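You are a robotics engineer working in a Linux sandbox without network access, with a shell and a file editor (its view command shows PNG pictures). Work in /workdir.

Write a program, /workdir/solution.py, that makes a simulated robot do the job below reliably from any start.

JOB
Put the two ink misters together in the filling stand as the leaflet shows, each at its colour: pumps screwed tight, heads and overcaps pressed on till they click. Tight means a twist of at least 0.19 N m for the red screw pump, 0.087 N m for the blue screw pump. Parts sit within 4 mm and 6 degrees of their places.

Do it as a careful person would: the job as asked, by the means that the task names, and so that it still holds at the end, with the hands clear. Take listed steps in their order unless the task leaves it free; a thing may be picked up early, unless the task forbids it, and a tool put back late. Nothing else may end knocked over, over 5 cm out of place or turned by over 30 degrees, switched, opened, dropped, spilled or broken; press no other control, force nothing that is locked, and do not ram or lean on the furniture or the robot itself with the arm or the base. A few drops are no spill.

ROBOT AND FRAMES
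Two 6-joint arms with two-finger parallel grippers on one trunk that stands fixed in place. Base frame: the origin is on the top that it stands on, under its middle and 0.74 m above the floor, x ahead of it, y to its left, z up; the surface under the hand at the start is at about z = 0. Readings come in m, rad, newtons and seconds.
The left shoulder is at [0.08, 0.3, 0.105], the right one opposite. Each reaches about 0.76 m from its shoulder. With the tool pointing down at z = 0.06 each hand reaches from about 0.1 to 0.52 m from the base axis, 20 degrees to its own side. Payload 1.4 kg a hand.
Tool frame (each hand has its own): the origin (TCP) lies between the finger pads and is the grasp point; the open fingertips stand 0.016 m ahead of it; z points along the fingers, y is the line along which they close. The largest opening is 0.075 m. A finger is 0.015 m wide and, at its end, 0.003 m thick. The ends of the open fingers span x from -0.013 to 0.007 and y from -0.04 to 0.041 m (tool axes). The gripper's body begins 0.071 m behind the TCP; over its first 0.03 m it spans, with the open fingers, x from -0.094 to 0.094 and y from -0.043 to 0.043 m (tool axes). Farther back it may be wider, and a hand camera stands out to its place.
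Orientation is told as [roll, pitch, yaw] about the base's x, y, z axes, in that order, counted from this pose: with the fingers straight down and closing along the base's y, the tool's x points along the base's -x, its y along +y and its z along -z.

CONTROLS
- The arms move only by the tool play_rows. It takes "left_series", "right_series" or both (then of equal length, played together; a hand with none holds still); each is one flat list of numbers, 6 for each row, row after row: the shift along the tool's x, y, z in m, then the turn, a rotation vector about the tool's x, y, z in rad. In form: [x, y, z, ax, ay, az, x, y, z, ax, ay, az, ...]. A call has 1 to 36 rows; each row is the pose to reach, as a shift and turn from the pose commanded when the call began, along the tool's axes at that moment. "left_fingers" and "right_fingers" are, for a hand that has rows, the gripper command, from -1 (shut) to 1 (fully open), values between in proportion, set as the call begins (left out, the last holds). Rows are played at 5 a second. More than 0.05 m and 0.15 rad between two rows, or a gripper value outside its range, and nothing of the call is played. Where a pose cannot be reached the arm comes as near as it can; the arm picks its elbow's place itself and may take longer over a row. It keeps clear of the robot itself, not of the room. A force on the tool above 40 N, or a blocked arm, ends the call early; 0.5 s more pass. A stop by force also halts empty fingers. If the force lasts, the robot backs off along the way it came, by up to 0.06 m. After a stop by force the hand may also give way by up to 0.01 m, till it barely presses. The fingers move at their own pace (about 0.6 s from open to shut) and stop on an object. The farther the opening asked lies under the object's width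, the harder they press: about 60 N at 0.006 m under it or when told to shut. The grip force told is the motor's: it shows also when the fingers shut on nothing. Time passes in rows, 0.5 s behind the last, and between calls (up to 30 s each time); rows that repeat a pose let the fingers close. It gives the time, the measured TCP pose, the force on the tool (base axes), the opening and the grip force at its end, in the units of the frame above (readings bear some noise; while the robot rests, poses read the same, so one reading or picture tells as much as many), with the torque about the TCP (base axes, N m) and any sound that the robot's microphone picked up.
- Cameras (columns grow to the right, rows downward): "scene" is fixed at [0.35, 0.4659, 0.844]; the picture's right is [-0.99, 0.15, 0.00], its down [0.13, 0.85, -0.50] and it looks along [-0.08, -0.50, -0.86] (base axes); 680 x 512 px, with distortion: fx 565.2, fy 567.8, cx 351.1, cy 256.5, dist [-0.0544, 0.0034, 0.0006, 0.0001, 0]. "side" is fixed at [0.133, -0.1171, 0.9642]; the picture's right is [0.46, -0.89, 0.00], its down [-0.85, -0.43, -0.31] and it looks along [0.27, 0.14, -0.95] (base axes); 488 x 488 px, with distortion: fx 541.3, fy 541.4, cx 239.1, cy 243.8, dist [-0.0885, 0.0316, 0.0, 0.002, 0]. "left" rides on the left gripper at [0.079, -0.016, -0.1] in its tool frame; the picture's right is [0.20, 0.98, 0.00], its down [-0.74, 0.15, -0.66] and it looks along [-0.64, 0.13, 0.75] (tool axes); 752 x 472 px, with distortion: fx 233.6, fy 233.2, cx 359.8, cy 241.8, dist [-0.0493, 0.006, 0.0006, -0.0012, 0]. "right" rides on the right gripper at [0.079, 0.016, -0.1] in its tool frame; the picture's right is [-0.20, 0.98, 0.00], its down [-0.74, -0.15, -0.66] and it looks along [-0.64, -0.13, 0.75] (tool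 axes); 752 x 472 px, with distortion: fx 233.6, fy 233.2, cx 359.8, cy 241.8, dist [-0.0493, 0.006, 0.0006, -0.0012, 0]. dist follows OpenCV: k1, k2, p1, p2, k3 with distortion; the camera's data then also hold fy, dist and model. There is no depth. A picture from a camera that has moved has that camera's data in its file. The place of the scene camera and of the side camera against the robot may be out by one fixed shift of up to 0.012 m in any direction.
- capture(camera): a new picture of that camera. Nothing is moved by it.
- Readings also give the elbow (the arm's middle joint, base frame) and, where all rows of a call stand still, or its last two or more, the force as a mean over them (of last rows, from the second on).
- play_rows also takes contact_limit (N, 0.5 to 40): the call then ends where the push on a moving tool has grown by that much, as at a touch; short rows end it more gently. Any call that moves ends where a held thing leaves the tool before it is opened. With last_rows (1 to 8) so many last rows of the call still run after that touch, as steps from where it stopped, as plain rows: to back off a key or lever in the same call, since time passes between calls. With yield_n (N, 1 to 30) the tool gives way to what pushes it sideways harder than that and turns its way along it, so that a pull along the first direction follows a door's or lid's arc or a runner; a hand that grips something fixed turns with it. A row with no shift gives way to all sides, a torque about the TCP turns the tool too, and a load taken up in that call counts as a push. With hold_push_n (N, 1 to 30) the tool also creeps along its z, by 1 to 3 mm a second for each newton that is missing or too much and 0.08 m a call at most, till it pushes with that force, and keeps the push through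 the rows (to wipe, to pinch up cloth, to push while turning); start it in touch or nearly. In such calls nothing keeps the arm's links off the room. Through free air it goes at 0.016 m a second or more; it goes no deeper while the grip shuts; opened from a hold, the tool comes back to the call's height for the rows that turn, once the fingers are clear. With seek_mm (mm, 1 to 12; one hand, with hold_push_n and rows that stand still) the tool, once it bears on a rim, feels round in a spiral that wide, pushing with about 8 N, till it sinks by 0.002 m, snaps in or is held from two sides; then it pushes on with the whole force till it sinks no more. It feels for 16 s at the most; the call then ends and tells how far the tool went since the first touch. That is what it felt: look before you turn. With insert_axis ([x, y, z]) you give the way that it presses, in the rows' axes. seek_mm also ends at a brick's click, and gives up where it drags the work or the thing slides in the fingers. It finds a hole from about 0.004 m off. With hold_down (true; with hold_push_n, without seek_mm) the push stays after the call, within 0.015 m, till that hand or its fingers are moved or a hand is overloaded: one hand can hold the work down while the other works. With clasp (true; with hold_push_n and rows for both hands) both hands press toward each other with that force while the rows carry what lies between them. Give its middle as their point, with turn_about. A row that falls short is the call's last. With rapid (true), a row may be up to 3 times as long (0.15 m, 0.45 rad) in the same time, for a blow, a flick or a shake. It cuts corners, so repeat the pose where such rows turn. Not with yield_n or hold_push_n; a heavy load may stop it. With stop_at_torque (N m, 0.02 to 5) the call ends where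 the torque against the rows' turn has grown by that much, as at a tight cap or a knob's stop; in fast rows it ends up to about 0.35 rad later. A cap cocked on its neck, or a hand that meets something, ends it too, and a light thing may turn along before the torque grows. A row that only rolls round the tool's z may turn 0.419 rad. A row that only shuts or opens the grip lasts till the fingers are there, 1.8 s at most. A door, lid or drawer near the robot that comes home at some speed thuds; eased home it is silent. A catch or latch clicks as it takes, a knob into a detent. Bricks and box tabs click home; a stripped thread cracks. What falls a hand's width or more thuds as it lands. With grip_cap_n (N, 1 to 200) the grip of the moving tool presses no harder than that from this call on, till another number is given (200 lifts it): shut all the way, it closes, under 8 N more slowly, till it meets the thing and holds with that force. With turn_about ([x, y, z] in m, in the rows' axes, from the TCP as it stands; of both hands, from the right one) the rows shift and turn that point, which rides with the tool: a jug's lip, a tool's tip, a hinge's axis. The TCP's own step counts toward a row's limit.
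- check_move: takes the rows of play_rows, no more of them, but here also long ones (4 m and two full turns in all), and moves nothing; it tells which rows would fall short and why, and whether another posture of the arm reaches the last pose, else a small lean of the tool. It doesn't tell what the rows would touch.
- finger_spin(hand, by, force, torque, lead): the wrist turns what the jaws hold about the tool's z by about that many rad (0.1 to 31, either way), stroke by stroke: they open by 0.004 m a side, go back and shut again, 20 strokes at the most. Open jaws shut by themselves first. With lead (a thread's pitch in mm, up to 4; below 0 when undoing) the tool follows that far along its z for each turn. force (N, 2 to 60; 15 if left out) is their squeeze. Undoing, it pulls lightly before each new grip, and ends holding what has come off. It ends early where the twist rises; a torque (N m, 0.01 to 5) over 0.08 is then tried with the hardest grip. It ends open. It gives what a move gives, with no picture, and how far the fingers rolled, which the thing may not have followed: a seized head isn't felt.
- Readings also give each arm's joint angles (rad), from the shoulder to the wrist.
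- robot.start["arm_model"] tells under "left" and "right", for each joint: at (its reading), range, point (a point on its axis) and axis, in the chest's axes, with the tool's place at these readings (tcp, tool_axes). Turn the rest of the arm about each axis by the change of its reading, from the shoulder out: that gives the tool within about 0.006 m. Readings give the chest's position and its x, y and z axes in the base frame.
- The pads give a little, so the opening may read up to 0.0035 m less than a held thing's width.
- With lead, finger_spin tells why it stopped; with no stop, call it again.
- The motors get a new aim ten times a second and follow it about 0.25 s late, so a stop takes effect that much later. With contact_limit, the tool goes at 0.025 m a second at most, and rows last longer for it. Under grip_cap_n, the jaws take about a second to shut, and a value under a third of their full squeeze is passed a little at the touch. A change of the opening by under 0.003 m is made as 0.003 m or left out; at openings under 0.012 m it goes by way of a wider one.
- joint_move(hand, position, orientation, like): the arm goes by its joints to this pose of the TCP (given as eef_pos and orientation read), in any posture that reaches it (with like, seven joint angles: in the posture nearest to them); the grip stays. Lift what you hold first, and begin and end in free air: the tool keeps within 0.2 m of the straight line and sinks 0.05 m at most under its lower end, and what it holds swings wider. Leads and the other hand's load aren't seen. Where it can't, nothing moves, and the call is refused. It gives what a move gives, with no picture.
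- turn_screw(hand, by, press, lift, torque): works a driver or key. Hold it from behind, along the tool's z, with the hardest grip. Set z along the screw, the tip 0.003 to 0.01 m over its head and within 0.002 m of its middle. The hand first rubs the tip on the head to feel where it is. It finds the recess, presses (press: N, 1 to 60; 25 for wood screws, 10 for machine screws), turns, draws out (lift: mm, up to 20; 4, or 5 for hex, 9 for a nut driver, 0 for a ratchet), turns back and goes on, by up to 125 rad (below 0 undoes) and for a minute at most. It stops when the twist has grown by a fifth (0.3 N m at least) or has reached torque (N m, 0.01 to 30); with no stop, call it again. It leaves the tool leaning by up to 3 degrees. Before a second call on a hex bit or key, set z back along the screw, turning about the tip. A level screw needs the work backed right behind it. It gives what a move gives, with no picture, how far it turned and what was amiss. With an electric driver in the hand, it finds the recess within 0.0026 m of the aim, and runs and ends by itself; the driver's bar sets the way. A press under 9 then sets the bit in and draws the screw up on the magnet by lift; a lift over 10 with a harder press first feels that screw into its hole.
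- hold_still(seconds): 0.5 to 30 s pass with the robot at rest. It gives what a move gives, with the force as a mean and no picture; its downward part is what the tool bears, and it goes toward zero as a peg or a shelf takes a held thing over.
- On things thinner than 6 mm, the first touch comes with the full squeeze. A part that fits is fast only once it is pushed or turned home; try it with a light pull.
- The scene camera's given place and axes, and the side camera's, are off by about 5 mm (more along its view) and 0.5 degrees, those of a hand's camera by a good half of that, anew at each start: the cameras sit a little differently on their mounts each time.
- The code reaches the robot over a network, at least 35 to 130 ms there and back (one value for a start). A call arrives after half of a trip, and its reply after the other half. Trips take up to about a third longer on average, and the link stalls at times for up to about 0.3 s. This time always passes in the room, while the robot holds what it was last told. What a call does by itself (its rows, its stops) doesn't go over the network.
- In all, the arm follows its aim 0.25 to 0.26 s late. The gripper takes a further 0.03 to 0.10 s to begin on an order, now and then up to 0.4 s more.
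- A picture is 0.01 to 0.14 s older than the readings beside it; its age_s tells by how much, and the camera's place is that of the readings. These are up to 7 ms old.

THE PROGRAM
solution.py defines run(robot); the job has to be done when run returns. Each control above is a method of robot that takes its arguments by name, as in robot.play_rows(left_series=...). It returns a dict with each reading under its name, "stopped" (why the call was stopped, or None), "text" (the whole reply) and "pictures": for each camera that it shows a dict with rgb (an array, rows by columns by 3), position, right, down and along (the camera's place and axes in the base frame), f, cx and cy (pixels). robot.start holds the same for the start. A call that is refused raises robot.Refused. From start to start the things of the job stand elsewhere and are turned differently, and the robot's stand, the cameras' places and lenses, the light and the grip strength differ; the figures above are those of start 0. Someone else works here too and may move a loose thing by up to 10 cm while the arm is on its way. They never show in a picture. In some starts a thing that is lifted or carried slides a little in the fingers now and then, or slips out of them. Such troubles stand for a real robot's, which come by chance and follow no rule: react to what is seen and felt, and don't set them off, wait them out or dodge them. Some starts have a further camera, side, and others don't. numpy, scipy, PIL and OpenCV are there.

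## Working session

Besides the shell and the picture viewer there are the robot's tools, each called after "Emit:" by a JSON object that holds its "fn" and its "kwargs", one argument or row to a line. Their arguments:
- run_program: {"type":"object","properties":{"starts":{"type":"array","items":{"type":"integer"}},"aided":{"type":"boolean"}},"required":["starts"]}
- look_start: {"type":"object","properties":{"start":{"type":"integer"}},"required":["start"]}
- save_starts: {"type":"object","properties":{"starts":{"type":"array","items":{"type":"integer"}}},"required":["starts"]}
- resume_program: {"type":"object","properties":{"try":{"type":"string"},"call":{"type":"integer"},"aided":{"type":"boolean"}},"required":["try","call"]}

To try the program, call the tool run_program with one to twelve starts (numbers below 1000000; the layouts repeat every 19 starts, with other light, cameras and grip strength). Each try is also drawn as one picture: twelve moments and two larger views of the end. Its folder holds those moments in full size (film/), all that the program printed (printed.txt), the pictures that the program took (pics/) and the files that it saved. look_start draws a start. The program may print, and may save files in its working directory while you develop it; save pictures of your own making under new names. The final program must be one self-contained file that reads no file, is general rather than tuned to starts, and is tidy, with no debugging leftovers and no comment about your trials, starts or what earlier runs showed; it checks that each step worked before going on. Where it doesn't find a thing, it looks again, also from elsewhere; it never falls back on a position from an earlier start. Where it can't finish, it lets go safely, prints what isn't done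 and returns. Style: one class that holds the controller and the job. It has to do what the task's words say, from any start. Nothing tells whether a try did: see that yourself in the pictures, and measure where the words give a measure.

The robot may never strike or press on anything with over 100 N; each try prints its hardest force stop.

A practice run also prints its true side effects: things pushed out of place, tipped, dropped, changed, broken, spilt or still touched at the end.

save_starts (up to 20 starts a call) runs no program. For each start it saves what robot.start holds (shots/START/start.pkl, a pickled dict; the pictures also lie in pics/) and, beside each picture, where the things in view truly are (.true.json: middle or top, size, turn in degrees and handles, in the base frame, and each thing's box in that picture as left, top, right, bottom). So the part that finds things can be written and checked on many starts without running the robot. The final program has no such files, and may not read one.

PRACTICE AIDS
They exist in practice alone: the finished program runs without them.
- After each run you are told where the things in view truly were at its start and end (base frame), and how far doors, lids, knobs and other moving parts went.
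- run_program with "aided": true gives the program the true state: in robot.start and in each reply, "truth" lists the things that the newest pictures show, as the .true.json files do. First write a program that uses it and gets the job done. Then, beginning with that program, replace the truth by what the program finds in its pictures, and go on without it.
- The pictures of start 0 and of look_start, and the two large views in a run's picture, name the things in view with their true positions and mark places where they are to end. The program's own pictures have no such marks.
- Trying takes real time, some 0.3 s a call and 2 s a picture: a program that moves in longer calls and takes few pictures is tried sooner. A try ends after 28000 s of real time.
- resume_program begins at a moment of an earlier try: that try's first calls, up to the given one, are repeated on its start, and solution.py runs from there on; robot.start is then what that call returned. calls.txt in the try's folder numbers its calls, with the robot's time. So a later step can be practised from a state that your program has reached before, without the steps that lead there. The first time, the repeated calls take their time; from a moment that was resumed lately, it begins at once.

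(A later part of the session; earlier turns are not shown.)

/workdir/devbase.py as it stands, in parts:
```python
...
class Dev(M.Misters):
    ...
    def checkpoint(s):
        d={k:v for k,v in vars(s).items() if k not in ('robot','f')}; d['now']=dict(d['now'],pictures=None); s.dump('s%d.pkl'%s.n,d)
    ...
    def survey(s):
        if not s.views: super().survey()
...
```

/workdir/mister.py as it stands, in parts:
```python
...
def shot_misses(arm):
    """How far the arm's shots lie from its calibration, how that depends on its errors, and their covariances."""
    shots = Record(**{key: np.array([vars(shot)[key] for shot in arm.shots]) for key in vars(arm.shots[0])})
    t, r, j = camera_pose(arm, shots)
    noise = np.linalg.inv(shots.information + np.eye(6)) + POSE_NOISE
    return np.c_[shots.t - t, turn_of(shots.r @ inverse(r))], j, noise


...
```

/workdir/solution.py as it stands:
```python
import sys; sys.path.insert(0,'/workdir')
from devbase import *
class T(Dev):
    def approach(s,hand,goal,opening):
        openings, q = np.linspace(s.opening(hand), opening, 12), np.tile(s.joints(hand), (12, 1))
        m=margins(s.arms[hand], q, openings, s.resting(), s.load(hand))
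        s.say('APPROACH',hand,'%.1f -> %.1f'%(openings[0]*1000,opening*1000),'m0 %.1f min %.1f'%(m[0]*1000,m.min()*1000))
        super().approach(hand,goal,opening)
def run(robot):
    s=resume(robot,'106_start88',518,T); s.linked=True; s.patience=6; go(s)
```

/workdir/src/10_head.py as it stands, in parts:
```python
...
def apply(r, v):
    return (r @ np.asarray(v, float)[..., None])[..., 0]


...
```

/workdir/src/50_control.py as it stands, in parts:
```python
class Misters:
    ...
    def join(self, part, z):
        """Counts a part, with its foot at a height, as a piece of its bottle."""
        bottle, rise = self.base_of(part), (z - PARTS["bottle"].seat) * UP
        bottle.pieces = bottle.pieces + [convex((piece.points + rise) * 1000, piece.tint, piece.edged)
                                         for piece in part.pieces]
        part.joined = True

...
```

```bash
cd /workdir && cp cand_v103.py solution.py; cut -c1-190 runs/109_start88/log.txt | head -150
```

```text
== CK 518 t=1321 real 0 red cap
cand red bottle (array([332., -98.,  25.]), '0.40/24', False)
look_at [249.2 127.7  91.7]
 fly 519 left . p [240.7 135.6 146.8] l33 F [ 0.4 -0.4  0.3] Mz -0.02 op 41.6 g0
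 look #153 call 520 left  
cand red bottle (array([249.3, 127.3,  12. ]), '0.66/127', True)
follow d [-0.1  0.1  0. ] sup 0.93 stand [289.2 104.3   8. ] t0.0 TRUE [289.2 104.3   8. ] t0 y-20
found red bottle [249.3 127.3  12. ] t0.0 TRUE [249.2 127.3  12. ] t0 y102
press_home red_cap
 APPROACH left 41.6 -> 0.0 m0 7.0 min -2.1
 fly 521 left . p [251.6 370.3 165.7] l3 F [-0.6  0.5 -0.5] Mz 0.01 op 41.6 g0
 grip 522 left 0 20 p [252.1 370.1 165.7] l3 F [-0.3  0.  -0.4] Mz -0.03 op 0.0 g0
 fly 523 left . p [245.  136.1 179.3] l18 F [-1.8  1.1 -1.2] Mz -0.05 op 0.0 g0
 aim left red_cap 0.134 0.001
  look #154 call 524 left  
  follow d [0. 0. 0.] sup 0.85 red bottle [249.3 127.3  12. ] t0.0 TRUE [249.2 127.3  12. ] t0 y102
  glide 525 err [ 0.2 -1.5  1. ] p [248.7 124.9 158.1] l20 F [ 2.4 -0.1  1.7] Mz -0.08 op 0.0 g0
  place 4 calls err [ 1.  -0.2 -0.5]
  look #155 call 529 left  
  follow d [-0.1 -0.   0. ] sup 0.91 red bottle [249.2 127.3  12. ] t0.0 TRUE [249.2 127.3  12. ] t0 y102
 swing 530 left [ 7.  0. 16.] 0.00903 p [251.8 124.5 152.9] l19 F [-1.   1.4  4.2] Mz 0.0 op 0.0 g0
 push 531 left . 10 p [251.8 125.4 151.7] l18 F [-1.   0.4 11.1] Mz -0.01 op 0.0 g0
  [532 play_rows] None ['heard: snap']
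 push 532 left . 16 p [250.4 126.9 149.9] l18 F [ 0.2 -0.6 17. ] Mz 0.04 op 0.0 g0
 push 533 left . 0 p [250.  124.9 152.1] l18 F [0.9 0.8 1.4] Mz -0.04 op 0.0 g0
 glide 534 err [-0.   1.4  3.9] p [250.  126.3 184.4] l18 F [-1.3  0.8 -1.8] Mz 0.01 op 0.0 g0
 grip 535 left 0.05 p [250.5 125.8 184.7] l18 F [-1.1  1.8 -1.2] Mz 0.0 op 50.4 g0
 look #156 call 536 left  
 follow d [ 0.2 -0.2  0. ] sup 0.83 red bottle [249.4 127.1  12. ] t0.0 TRUE [250.2 127.3  12. ] t0 y102
 inspect sup 0.85/46 red cap [249.4 127.1 104.5] t0.0 TRUE [250.2 127.3 104.5] t0 y102 
== CK 536 t=1368 real 29 blue cap
tell_ends blue_cap
== CK 536 t=1368 real 29 blue cap
pick blue_cap
 APPROACH left 50.4 -> 47.0 m0 21.2 min 21.2
 grip 537 left 0.047 200 p [250.5 125.7 185. ] l18 F [-0.9  0.5 -1.6] Mz -0.02 op 47.5 g0
 fly 538 left . p [428.1  33.1  85. ] l40 F [0.3 0.  1.6] Mz 0.01 op 47.5 g0
 look #157 call 539 left  
 follow d [-0.5  0.1  0. ] sup 0.87 blue cap [442.7  25.6  21. ] t90.0 TRUE [442.7  25.8  21. ] t90 y178
 glide 540 err [2.9 1.3 0.5] p [431.2  33.   58.2] l40 F [0.9 0.3 1.1] Mz 0.0 op 47.5 g0
 place 4 calls err [ 0.6 -0.4 -1. ]
 look #158 call 544 left  
 follow d [-0.2 -0.1  0. ] sup 0.85 blue cap [442.5  25.5  21. ] t90.0 TRUE [442.7  25.8  21. ] t90 y178
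 glide 545 err [-0.3  0.2  2.1] p [427.   31.2  29.5] l40 F [0.4 0.6 1.6] Mz -0.03 op 47.5 g0
 look #159 call 546 left  
 follow d [ 0.2 -0.1  0. ] sup 0.86 blue cap [442.8  25.4  21. ] t90.0 TRUE [442.7  25.8  21. ] t90 y178
 glide 547 err [ 0.2  2.1 -1.5] p [426.9  32.7  25.2] l40 F [-3.6  1.2 -0.8] Mz -0.03 op 47.5 g0
 look #160 call 548 left  
 follow d [ 0.  -0.2  0. ] sup 0.87 blue cap [442.8  25.1  21. ] t90.0 TRUE [442.7  25.8  21. ] t90 y178
 grip 549 left 0 12 p [427.5  32.3  25.5] l40 F [-2.7  0.1  1.1] Mz 0.01 op 30.8 g8
 look #161 call 550 left  
 glide 551 err [ 0.4 -0.8  0.3] p [427.9  31.6  72.5] l40 F [ 1.   0.6 -2.4] Mz 0.01 op 30.8 g8
== CK 551 t=1410 real 58 blue cap
put
 set_aside
  fly 552 left . p [313.3 212.2  78.1] l1 F [0.8 0.1 1.2] Mz -0.02 op 30.8 g7
  look #162 call 553 left  
  hold SLID [-1.6 -0.1  3.3] [-0. -0.  0.] sup 0.33 0.56 0.84 /46 blue cap [297.5 215.9  66.7] t90.3 TRUE [313.9 199.8  68. ] t90 y89
  glide 554 err [ 0.2  0.3 -2.6] p [317.9 216.6  46.1] l0 F [ 0.6 -0.4  0.6] Mz -0.02 op 30.8 g8
  place 2 calls err [0.5 0.1 0.1]
  look #163 call 556 left  
  hold sup 0.88 0.87 /39 blue cap [302.1 219.7  37. ] t90.1 TRUE [318.2 203.8  38. ] t90 y90
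  glide 557 err [-2.9 -0.6 -1.5] p [315.3 215.9  31.1] l0 F [0.  0.5 2.5] Mz 0.01 op 30.8 g8
  release
   grip 558 left 0.047 p [316.2 215.8  29.3] l1 F [0.3 0.6 0.2] Mz 0.0 op 46.8 g0
   glide 559 err [-0.4  0.6  2.1] p [315.8 216.4  75.8] l0 F [ 0.5  0.9 -1.9] Mz 0.05 op 46.8 g0
== CK 559 t=1437 real 89 blue cap
cand blue cap (array([334.3,  94.7, 104. ]), '0.00/0', False)
look_at [314.5 219.1  19.6]
 fly 560 left . p [258.8 217.2 142. ] l34 F [1.  0.2 0.6] Mz 0.01 op 46.8 g0
 look #164 call 561 left  ['blue cap']
cand blue cap (array([329.6, 221.4,  21. ]), '0.91/60', False)
look_at [314.2 221.5  21. ]
 fly 562 left . p [286.4 267.1 139.5] l34 F [-2.3 -1.9 -1.8] Mz 0.0 op 46.8 g0
 look #165 call 563 left  
cand blue cap (array([299.5, 221.7,  21. ]), '0.93/120', True)
found blue cap [299.5 221.7  21. ] t90.0 TRUE [315.4 206.8  21. ] t90 y91
tell_ends blue_cap
== CK 563 t=1445 real 95 blue cap
pick blue_cap
 APPROACH left 46.8 -> 41.5 m0 21.2 min 21.2
 grip 564 left 0.0415 200 p [286.9 266.4 139.6] l34 F [-1.5 -1.5 -1.8] Mz 0.03 op 41.9 g0
 fly 565 left . p [318.4 220.4  79.7] l9 F [0.2 0.3 1.4] Mz -0.02 op 41.9 g0
 look #166 call 566 left  
 follow d [ 0.1 -0.1 -0. ] sup 0.93 blue cap [299.6 221.6  21. ] t90.0 TRUE [315.4 206.8  21. ] t90 y91
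 glide 567 err [-0.3 -1.4 -0.6] p [317.1 219.8  57.4] l10 F [0.  0.4 0.4] Mz -0.01 op 41.9 g0
 place 2 calls err [ 0.  -0.9 -0.1]
 look #167 call 569 left  
 follow d [-0.1 -0.  -0. ] sup 0.91 blue cap [299.5 221.6  21. ] t90.0 TRUE [315.4 206.8  21. ] t90 y91
 glide 570 err [-1.5  0.9 -0.4] p [315.2 222.2  28.8] l10 F [0.2 0.1 1.7] Mz 0.02 op 41.9 g0
 look #168 call 571 left  
 follow d [-0.1 -0.  -0. ] sup 0.75 blue cap [299.4 221.6  21. ] t90.0 TRUE [315.4 206.8  21. ] t90 y91
 grip 572 left 0 12 p [315.5 222.8  27.8] l10 F [ 0.5 -0.6  3.8] Mz -0.02 op 24.9 g14
 look #169 call 573 left  
 glide 574 err [ 0.1  0.7 -0.8] p [315.6 223.5  73.1] l10 F [ 0.7 -0.5 -1.7] Mz 0.0 op 24.9 g15
== CK 574 t=1467 real 110 blue cap
put
 fly 575 left . p [332.7 101.2 168.9] l79 F [ 0.1 -0.5  0.3] Mz 0.02 op 24.6 g14
 enter 0 0.127 0.0012 0.007 0 0.002
  aim left blue_cap 0.127 0.0012 0 [0. 0. 0.]
   look #170 call 576 left UNGAUGED 
   hold SLID [ 1.6 -0.3 -1.1] [ 0.  -0.   0.1] sup 0.48 0.51 0.55 0.54 0.22 0.23 /33 blue cap [333.   96.1 151.5] t0.5 TRUE [333.   94.1 152.5] t1 y57
   follow d [1.4 1.  0. ] sup 0.69 blue bottle [335.5  95.6  12.1] t0.1 TRUE [335.2  94.3  12. ] t0 y-127
   glide 577 err [ 2.5 -0.8 -1.2] p [336.6 100.2 149.2] l80 F [0.  0.  1.9] Mz 0.0 op 24.6 g14
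   place 4 calls err [ 0.1  0.9 -0.4]
   look #171 call 581 left  
   hold sup 0.48 0.53 0.54 0.52 0.28 0.21 /33 blue cap [334.1  96.2 131.6] t1.1 TRUE [335.   95.1 133.5] t1 y58
   follow d [-1.2  0.7  0. ] sup 0.75 blue bottle [334.3  96.2  12.1] t0.1 TRUE [335.2  94.3  12. ] t0 y-127
  swing 582 left [16.8 -0.4  8. ] 0.01164 p [334.9 100.9 138.3] l79 F [-0.9 -0.4  0.1] Mz -0.02 op 24.6 g14
  look #172 call 583 left  
 enter 0 0.111 0.0006 0.008 0 0.0017
  aim left blue_cap 0.111 0.0006 0 [0. 0. 0.]
   look #173 call 584 left  
   hold sup 0.51 0.48 0.52 0.55 0.28 0.26 /33 blue cap [334.8  95.6 120.1] t1.1 TRUE [336.   95.1 121.5] t1 y58
   follow d [-0.2 -0.6  0. ] sup 0.77 blue bottle [334.1  95.7  12.1] t0.1 TRUE [335.2  94.3  12. ] t0 y-127
   place 3 calls err [ 1.9 -0.4  2.9]
   look #174 call 588 left  
   hold sup 0.52 0.45 0.51 0.52 0.25 0.26 /33 blue cap [335.9  95.1 119.6] t1.8 TRUE [336.   94.1 121.5] t1 y58
   follow d [-0.3  0.1  0. ] sup 0.75 blue bottle [333.8  95.8  12.1] t0.1 TRUE [334.2  94.3  12. ] t0 y-127
   place 3 calls err [-1.1  0.2 -0. ]
   look #175 call 592 left  
   hold sup 0.51 0.52 0.52 0.49 0.31 0.27 /33 blue cap [332.6  96.6 117. ] t1.3 TRUE [333.   96.1 118.5] t1 y58
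   follow d [-0.2  0.   0. ] sup 0.72 blue bottle [333.6  95.8  12.1] t0.1 TRUE [334.2  94.3  12. ] t0 y-127
   place 3 calls err [-1.5 -0.2 -0.8]
   look #176 call 596 left  
   hold sup 0.51 0.46 0.48 0.53 0.32 0.30 /33 blue cap [330.8  94.2 115.9] t1.1 TRUE [331.   93.1 117.5] t1 y57
   follow d [-0.1 -0.2  0. ] sup 0.72 blue bottle [333.4  95.6  12.1] t0.1 TRUE [334.2  94.3  12. ] t0 y-126
   place 3 calls err [ 0.2 -1.7  1.4]
   look #177 call 600 left  
   hold sup 0.50 0.45 0.51 0.48 0.23 0.25 /33 blue cap [333.6  94.1 118.5] t1.4 TRUE [334.   93.1 120.5] t1 y57
   follow d [0.  0.2 0. ] sup 0.76 blue bottle [333.5  95.9  12.1] t0.1 TRUE [334.2  94.3  12. ] t0 y-126
   place 3 calls err [-0.6  0.9 -1.4]
   look #178 call 604 left  
   hold sup 0.63 0.51 0.59 0.60 0.30 0.34 /33 blue cap [332.4  97.2 115.6] t0.8 TRUE [333.2  96.3 117.5] t0 y58
   follow d [-0.1 -0.1  0. ] sup 0.72 blue bottle [333.4  95.8  12.1] t0.1 TRUE [334.2  95.3  12. ] t0 y-126
   place 3 calls err [ 0.4 -0.2  1. ]
!!  the blue cap doesn't come over its place
recover
 glide 608 err [0.3 0.4 0.5] p [333.6 101.2 165.5] l80 F [-0.5 -0.5 -1.5] Mz 0.01 op 24.6 g14
== CK 608 t=1635 real 261 blue cap
put
 fly 609 left . p [332.4 101.9 164.3] l80 F [-1.   0.  -1.5] Mz 0.03 op 24.6 g13
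 enter 0 0.127 0.0012 0.007 0 0.002
  aim left blue_cap 0.127 0.0012 0 [0. 0. 0.]
   look #179 call 610 left UNGAUGED 
   hold sup 0.57 0.55 0.55 0.58 0.32 0.24 /33 blue cap [333.   96.7 145.9] t0.5 TRUE [333.2  95.3 147.5] t0 y58
   follow d [0.9 0.7 0. ] sup 0.65 blue bottle [334.3  96.5  12.1] t0.2 TRUE [334.2  95.3  12. ] t0 y-126
   glide 611 err [0.7 0.9 0.3] p [333.5 102.5 151.7] l80 F [ 0.3 -0.1  1.3] Mz 0.01 op 24.6 g14
   place 4 calls err [-0.5  0.9 -1.8]
   look #180 call 615 left  
```

```bash
cd /workdir && cat > solution.py <<'EOF'
import sys; sys.path.insert(0,'/workdir')
from devbase import *
def run(robot):
    s=Dev(robot)
    try: s.survey()
    except RuntimeError as e: print(e)
    s.checkpoint()
    out=[]
    for h,arm in s.arms.items():
        miss,j,noise=shot_misses(arm); chi=(miss*apply(np.linalg.inv(noise),miss)).sum(1); out.append('%s n%d chi%.0f'%(h,len(chi),chi.max()))
    print('sweeps',s.sweeps,'pics',s.pictures,''.join('.' if v.slack<1 else '!' for v in s.views),*out)
EOF
cp solution.py /tmp/survey_only.py
```

```text
(no output)
```

Emit:
{"fn": "run_program", "kwargs": {
  "starts": [2197,2216,2235,2254,2273,2292,2007,2026],
  "aided": true
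}}

```text
start 2197: the program ran to its end; ended at 49 s after 38 calls; force stops 0; side effects: none; picture: runs/110_start2197/film.png
truly, at the start (base frame, m): filling stand middle [0.294, 0.094, 0.023], turned -20.0 degrees; red spray bottle middle [0.439, 0.13, 0.051], turned -59.0 degrees; blue spray bottle middle [0.415, 0.356, 0.051], turned 101.0 degrees; red screw pump middle [0.425, -0.123, 0.066], turned -90.0 degrees; red spray head middle [0.346, -0.001, 0.015], turned -10.0 degrees; red overcap middle [0.348, 0.306, 0.021], turned -67.0 degrees; blue screw pump middle [0.425, -0.057, 0.066], turned -90.0 degrees; blue spray head middle [0.345, 0.201, 0.015], turned -63.0 degrees; blue overcap middle [0.432, 0.016, 0.021], turned 178.0 degrees; mister project board middle [0.355, 0.15, 0.004], turned -90.0 degrees; pump rack middle [0.425, -0.09, 0.045], turned -90.0 degrees; mister leaflet middle [0.625, 0.15, 0.133], turned -90.0 degrees; folded teal t-shirt middle [0.326, -0.654, 0.01], turned -91.0 degrees; folded teal t-shirt middle [0.321, -0.659, 0.03], turned -89.0 degrees
truly, at the end (base frame, m): filling stand middle [0.294, 0.094, 0.023], turned -20.0 degrees; red spray bottle middle [0.439, 0.13, 0.051], turned -59.0 degrees; blue spray bottle middle [0.415, 0.356, 0.051], turned 101.0 degrees; red screw pump middle [0.425, -0.123, 0.066], turned -90.0 degrees; red spray head middle [0.346, -0.001, 0.015], turned -10.0 degrees; red overcap middle [0.348, 0.306, 0.021], turned -67.0 degrees; blue screw pump middle [0.425, -0.057, 0.066], turned -90.0 degrees; blue spray head middle [0.345, 0.201, 0.015], turned -63.0 degrees; blue overcap middle [0.432, 0.016, 0.021], turned 178.0 degrees; mister project board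 middle [0.355, 0.15, 0.004], turned -90.0 degrees; folded teal t-shirt middle [0.321, -0.659, 0.03], turned -89.0 degrees; pump rack middle [0.425, -0.09, 0.045], turned -90.0 degrees; folded teal t-shirt middle [0.326, -0.654, 0.01], turned -91.0 degrees; mister leaflet middle [0.625, 0.15, 0.133], turned -90.0 degrees
sweeps 1 pics 16 ................ left n8 chi2 right n8 chi2

start 2216: the program ran to its end; ended at 50 s after 38 calls; force stops 0; side effects: none; picture: runs/110_start2216/film.png
truly, at the start (base frame, m): filling stand middle [0.294, 0.094, 0.023], turned -20.0 degrees; red spray bottle middle [0.439, 0.13, 0.051], turned -59.0 degrees; blue spray bottle middle [0.415, 0.356, 0.051], turned 101.0 degrees; red screw pump middle [0.425, -0.123, 0.066], turned -90.0 degrees; red spray head middle [0.346, -0.001, 0.015], turned -10.0 degrees; red overcap middle [0.348, 0.306, 0.021], turned -67.0 degrees; blue screw pump middle [0.425, -0.057, 0.066], turned -90.0 degrees; blue spray head middle [0.345, 0.201, 0.015], turned -63.0 degrees; blue overcap middle [0.432, 0.016, 0.021], turned 178.0 degrees; mister project board middle [0.355, 0.15, 0.004], turned -90.0 degrees; pump rack middle [0.425, -0.09, 0.045], turned -90.0 degrees; mister leaflet middle [0.625, 0.15, 0.133], turned -90.0 degrees; folded teal t-shirt middle [0.326, -0.654, 0.01], turned -91.0 degrees; folded teal t-shirt middle [0.321, -0.659, 0.03], turned -89.0 degrees
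truly, at the end (base frame, m): filling stand middle [0.294, 0.094, 0.023], turned -20.0 degrees; red spray bottle middle [0.439, 0.13, 0.051], turned -59.0 degrees; blue spray bottle middle [0.415, 0.356, 0.051], turned 101.0 degrees; red screw pump middle [0.425, -0.123, 0.066], turned -90.0 degrees; red spray head middle [0.346, -0.001, 0.015], turned -10.0 degrees; red overcap middle [0.348, 0.306, 0.021], turned -67.0 degrees; blue screw pump middle [0.425, -0.057, 0.066], turned -90.0 degrees; blue spray head middle [0.345, 0.201, 0.015], turned -63.0 degrees; blue overcap middle [0.432, 0.016, 0.021], turned 178.0 degrees; mister project board middle [0.355, 0.15, 0.004], turned -90.0 degrees; folded teal t-shirt middle [0.321, -0.659, 0.03], turned -89.0 degrees; pump rack middle [0.425, -0.09, 0.045], turned -90.0 degrees; folded teal t-shirt middle [0.326, -0.654, 0.01], turned -91.0 degrees; mister leaflet middle [0.625, 0.15, 0.133], turned -90.0 degrees
sweeps 1 pics 16 ................ left n8 chi1 right n8 chi2

start 2235: the program ran to its end; ended at 50 s after 38 calls; force stops 0; side effects: none; picture: runs/110_start2235/film.png
truly, at the start (base frame, m): filling stand middle [0.294, 0.094, 0.023], turned -20.0 degrees; red spray bottle middle [0.439, 0.13, 0.051], turned -59.0 degrees; blue spray bottle middle [0.415, 0.356, 0.051], turned 101.0 degrees; red screw pump middle [0.425, -0.123, 0.066], turned -90.0 degrees; red spray head middle [0.346, -0.001, 0.015], turned -10.0 degrees; red overcap middle [0.348, 0.306, 0.021], turned -67.0 degrees; blue screw pump middle [0.425, -0.057, 0.066], turned -90.0 degrees; blue spray head middle [0.345, 0.201, 0.015], turned -63.0 degrees; blue overcap middle [0.432, 0.016,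 0.021], turned 178.0 degrees; mister project board middle [0.355, 0.15, 0.004], turned -90.0 degrees; pump rack middle [0.425, -0.09, 0.045], turned -90.0 degrees; mister leaflet middle [0.625, 0.15, 0.133], turned -90.0 degrees; folded teal t-shirt middle [0.326, -0.654, 0.01], turned -91.0 degrees; folded teal t-shirt middle [0.321, -0.659, 0.03], turned -89.0 degrees
truly, at the end (base frame, m): filling stand middle [0.294, 0.094, 0.023], turned -20.0 degrees; red spray bottle middle [0.439, 0.13, 0.051], turned -59.0 degrees; blue spray bottle middle [0.415, 0.356, 0.051], turned 101.0 degrees; red screw pump middle [0.425, -0.123, 0.066], turned -90.0 degrees; red spray head middle [0.346, -0.001, 0.015], turned -10.0 degrees; red overcap middle [0.348, 0.306, 0.021], turned -67.0 degrees; blue screw pump middle [0.425, -0.057, 0.066], turned -90.0 degrees; blue spray head middle [0.345, 0.201, 0.015], turned -63.0 degrees; blue overcap middle [0.432, 0.016, 0.021], turned 178.0 degrees; mister project board middle [0.355, 0.15, 0.004], turned -90.0 degrees; pump rack middle [0.425, -0.09, 0.045], turned -90.0 degrees; folded teal t-shirt middle [0.321, -0.659, 0.03], turned -89.0 degrees; folded teal t-shirt middle [0.326, -0.654, 0.01], turned -91.0 degrees; mister leaflet middle [0.625, 0.15, 0.133], turned -90.0 degrees
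sweeps 1 pics 16 ................ left n8 chi2 right n8 chi1

start 2254: the program ran to its end; ended at 49 s after 38 calls; force stops 0; side effects: none; picture: runs/110_start2254/film.png
truly, at the start (base frame, m): filling stand middle [0.294, 0.094, 0.023], turned -20.0 degrees; red spray bottle middle [0.439, 0.13, 0.051], turned -59.0 degrees; blue spray bottle middle [0.415, 0.356, 0.051], turned 101.0 degrees; red screw pump middle [0.425, -0.123, 0.066], turned -90.0 degrees; red spray head middle [0.346, -0.001, 0.015], turned -10.0 degrees; red overcap middle [0.348, 0.306, 0.021], turned -67.0 degrees; blue screw pump middle [0.425, -0.057, 0.066], turned -90.0 degrees; blue spray head middle [0.345, 0.201, 0.015], turned -63.0 degrees; blue overcap middle [0.432, 0.016, 0.021], turned 178.0 degrees; mister project board middle [0.355, 0.15, 0.004], turned -90.0 degrees; pump rack middle [0.425, -0.09, 0.045], turned -90.0 degrees; mister leaflet middle [0.625, 0.15, 0.133], turned -90.0 degrees; folded teal t-shirt middle [0.326, -0.654, 0.01], turned -91.0 degrees; folded teal t-shirt middle [0.321, -0.659, 0.03], turned -89.0 degrees
truly, at the end (base frame, m): filling stand middle [0.294, 0.094, 0.023], turned -20.0 degrees; red spray bottle middle [0.439, 0.13, 0.051], turned -59.0 degrees; blue spray bottle middle [0.415, 0.356, 0.051], turned 101.0 degrees; red screw pump middle [0.425, -0.123, 0.066], turned -90.0 degrees; red spray head middle [0.346, -0.001, 0.015], turned -10.0 degrees; red overcap middle [0.348, 0.306, 0.021], turned -67.0 degrees; blue screw pump middle [0.425, -0.057, 0.066], turned -90.0 degrees; blue spray head middle [0.345, 0.201, 0.015], turned -63.0 degrees; blue overcap middle [0.432, 0.016,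 0.021], turned 178.0 degrees; mister project board middle [0.355, 0.15, 0.004], turned -90.0 degrees; folded teal t-shirt middle [0.321, -0.659, 0.03], turned -89.0 degrees; pump rack middle [0.425, -0.09, 0.045], turned -90.0 degrees; folded teal t-shirt middle [0.326, -0.654, 0.01], turned -91.0 degrees; mister leaflet middle [0.625, 0.15, 0.133], turned -90.0 degrees
sweeps 1 pics 16 ................ left n8 chi3 right n8 chi2

start 2273: the program ran to its end; ended at 51 s after 38 calls; force stops 0; side effects: none; picture: runs/110_start2273/film.png
truly, at the start (base frame, m): filling stand middle [0.294, 0.094, 0.023], turned -20.0 degrees; red spray bottle middle [0.439, 0.13, 0.051], turned -59.0 degrees; blue spray bottle middle [0.415, 0.356, 0.051], turned 101.0 degrees; red screw pump middle [0.425, -0.123, 0.066], turned -90.0 degrees; red spray head middle [0.346, -0.001, 0.015], turned -10.0 degrees; red overcap middle [0.348, 0.306, 0.021], turned -67.0 degrees; blue screw pump middle [0.425, -0.057, 0.066], turned -90.0 degrees; blue spray head middle [0.345, 0.201, 0.015], turned -63.0 degrees; blue overcap middle [0.432, 0.016, 0.021], turned 178.0 degrees; mister project board middle [0.355, 0.15, 0.004], turned -90.0 degrees; pump rack middle [0.425, -0.09, 0.045], turned -90.0 degrees; mister leaflet middle [0.625, 0.15, 0.133], turned -90.0 degrees; folded teal t-shirt middle [0.326, -0.654, 0.01], turned -91.0 degrees; folded teal t-shirt middle [0.321, -0.659, 0.03], turned -89.0 degrees
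truly, at the end (base frame, m): filling stand middle [0.294, 0.094, 0.023], turned -20.0 degrees; red spray bottle middle [0.439, 0.13, 0.051], turned -59.0 degrees; blue spray bottle middle [0.415, 0.356, 0.051], turned 101.0 degrees; red screw pump middle [0.425, -0.123, 0.066], turned -90.0 degrees; red spray head middle [0.346, -0.001, 0.015], turned -10.0 degrees; red overcap middle [0.348, 0.306, 0.021], turned -67.0 degrees; blue screw pump middle [0.425, -0.057, 0.066], turned -90.0 degrees; blue spray head middle [0.345, 0.201, 0.015], turned -63.0 degrees; blue overcap middle [0.432, 0.016, 0.021], turned 178.0 degrees; mister project board middle [0.355, 0.15, 0.004], turned -90.0 degrees; folded teal t-shirt middle [0.321, -0.659, 0.03], turned -89.0 degrees; pump rack middle [0.425, -0.09, 0.045], turned -90.0 degrees; folded teal t-shirt middle [0.326, -0.654, 0.01], turned -91.0 degrees; mister leaflet middle [0.625, 0.15, 0.133], turned -90.0 degrees
sweeps 1 pics 16 ................ left n8 chi1 right n8 chi1

start 2292: the program ran to its end; ended at 50 s after 38 calls; force stops 0; side effects: none; picture: runs/110_start2292/film.png
truly, at the start (base frame, m): filling stand middle [0.294, 0.094, 0.023], turned -20.0 degrees; red spray bottle middle [0.439, 0.13, 0.051], turned -59.0 degrees; blue spray bottle middle [0.415, 0.356, 0.051], turned 101.0 degrees; red screw pump middle [0.425, -0.123, 0.066], turned -90.0 degrees; red spray head middle [0.346, -0.001, 0.015], turned -10.0 degrees; red overcap middle [0.348, 0.306, 0.021], turned -67.0 degrees; blue screw pump middle [0.425, -0.057, 0.066], turned -90.0 degrees; blue spray head middle [0.345, 0.201, 0.015], turned -63.0 degrees; blue overcap middle [0.432, 0.016,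 0.021], turned 178.0 degrees; mister project board middle [0.355, 0.15, 0.004], turned -90.0 degrees; pump rack middle [0.425, -0.09, 0.045], turned -90.0 degrees; mister leaflet middle [0.625, 0.15, 0.133], turned -90.0 degrees; folded teal t-shirt middle [0.326, -0.654, 0.01], turned -91.0 degrees; folded teal t-shirt middle [0.321, -0.659, 0.03], turned -89.0 degrees
truly, at the end (base frame, m): filling stand middle [0.294, 0.094, 0.023], turned -20.0 degrees; red spray bottle middle [0.439, 0.13, 0.051], turned -59.0 degrees; blue spray bottle middle [0.415, 0.356, 0.051], turned 101.0 degrees; red screw pump middle [0.425, -0.123, 0.066], turned -90.0 degrees; red spray head middle [0.346, -0.001, 0.015], turned -10.0 degrees; red overcap middle [0.348, 0.306, 0.021], turned -67.0 degrees; blue screw pump middle [0.425, -0.057, 0.066], turned -90.0 degrees; blue spray head middle [0.345, 0.201, 0.015], turned -63.0 degrees; blue overcap middle [0.432, 0.016, 0.021], turned 178.0 degrees; mister project board middle [0.355, 0.15, 0.004], turned -90.0 degrees; folded teal t-shirt middle [0.321, -0.659, 0.03], turned -89.0 degrees; pump rack middle [0.425, -0.09, 0.045], turned -90.0 degrees; folded teal t-shirt middle [0.326, -0.654, 0.01], turned -91.0 degrees; mister leaflet middle [0.625, 0.15, 0.133], turned -90.0 degrees
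sweeps 1 pics 16 ................ left n8 chi4 right n8 chi4

start 2007: the program ran to its end; ended at 97 s after 72 calls; force stops 0; side effects: none; picture: runs/110_start2007/film.png
truly, at the start (base frame, m): filling stand middle [0.294, 0.094, 0.023], turned -20.0 degrees; red spray bottle middle [0.439, 0.13, 0.051], turned -59.0 degrees; blue spray bottle middle [0.415, 0.356, 0.051], turned 101.0 degrees; red screw pump middle [0.425, -0.123, 0.066], turned -90.0 degrees; red spray head middle [0.346, -0.001, 0.015], turned -10.0 degrees; red overcap middle [0.348, 0.306, 0.021], turned -67.0 degrees; blue screw pump middle [0.425, -0.057, 0.066], turned -90.0 degrees; blue spray head middle [0.345, 0.201, 0.015], turned -63.0 degrees; blue overcap middle [0.432, 0.016, 0.021], turned 178.0 degrees; mister project board middle [0.355, 0.15, 0.004], turned -90.0 degrees; pump rack middle [0.425, -0.09, 0.045], turned -90.0 degrees; mister leaflet middle [0.625, 0.15, 0.133], turned -90.0 degrees; folded teal t-shirt middle [0.326, -0.654, 0.01], turned -91.0 degrees; folded teal t-shirt middle [0.321, -0.659, 0.03], turned -89.0 degrees
truly, at the end (base frame, m): filling stand middle [0.294, 0.094, 0.023], turned -20.0 degrees; red spray bottle middle [0.439, 0.13, 0.051], turned -59.0 degrees; blue spray bottle middle [0.415, 0.356, 0.051], turned 101.0 degrees; red screw pump middle [0.425, -0.123, 0.066], turned -90.0 degrees; red spray head middle [0.346, -0.001, 0.015], turned -10.0 degrees; red overcap middle [0.348, 0.306, 0.021], turned -67.0 degrees; blue screw pump middle [0.425, -0.057, 0.066], turned -90.0 degrees; blue spray head middle [0.345, 0.201, 0.015], turned -63.0 degrees; blue overcap middle [0.432, 0.016,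 0.021], turned 178.0 degrees; mister project board middle [0.355, 0.15, 0.004], turned -90.0 degrees; pump rack middle [0.425, -0.09, 0.045], turned -90.0 degrees; folded teal t-shirt middle [0.321, -0.659, 0.03], turned -89.0 degrees; folded teal t-shirt middle [0.326, -0.654, 0.01], turned -91.0 degrees; mister leaflet middle [0.625, 0.15, 0.133], turned -90.0 degrees
sweeps 2 pics 32 .........!!..... left n16 chi6 right n9 chi12

start 2026: the program ran to its end; ended at 48 s after 38 calls; force stops 0; side effects: none; picture: runs/110_start2026/film.png
truly, at the start (base frame, m): filling stand middle [0.294, 0.094, 0.023], turned -20.0 degrees; red spray bottle middle [0.439, 0.13, 0.051], turned -59.0 degrees; blue spray bottle middle [0.415, 0.356, 0.051], turned 101.0 degrees; red screw pump middle [0.425, -0.123, 0.066], turned -90.0 degrees; red spray head middle [0.346, -0.001, 0.015], turned -10.0 degrees; red overcap middle [0.348, 0.306, 0.021], turned -67.0 degrees; blue screw pump middle [0.425, -0.057, 0.066], turned -90.0 degrees; blue spray head middle [0.345, 0.201, 0.015], turned -63.0 degrees; blue overcap middle [0.432, 0.016, 0.021], turned 178.0 degrees; mister project board middle [0.355, 0.15, 0.004], turned -90.0 degrees; pump rack middle [0.425, -0.09, 0.045], turned -90.0 degrees; mister leaflet middle [0.625, 0.15, 0.133], turned -90.0 degrees; folded teal t-shirt middle [0.326, -0.654, 0.01], turned -91.0 degrees; folded teal t-shirt middle [0.321, -0.659, 0.03], turned -89.0 degrees
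truly, at the end (base frame, m): filling stand middle [0.294, 0.094, 0.023], turned -20.0 degrees; red spray bottle middle [0.439, 0.13, 0.051], turned -59.0 degrees; blue spray bottle middle [0.415, 0.356, 0.051], turned 101.0 degrees; red screw pump middle [0.425, -0.123, 0.066], turned -90.0 degrees; red spray head middle [0.346, -0.001, 0.015], turned -10.0 degrees; red overcap middle [0.348, 0.306, 0.021], turned -67.0 degrees; blue screw pump middle [0.425, -0.057, 0.066], turned -90.0 degrees; blue spray head middle [0.345, 0.201, 0.015], turned -63.0 degrees; blue overcap middle [0.432, 0.016, 0.021], turned 178.0 degrees; mister project board middle [0.355, 0.15, 0.004], turned -90.0 degrees; folded teal t-shirt middle [0.321, -0.659, 0.03], turned -89.0 degrees; pump rack middle [0.425, -0.09, 0.045], turned -90.0 degrees; folded teal t-shirt middle [0.326, -0.654, 0.01], turned -91.0 degrees; mister leaflet middle [0.625, 0.15, 0.133], turned -90.0 degrees
sweeps 1 pics 16 ................ left n8 chi3 right n8 chi1
```

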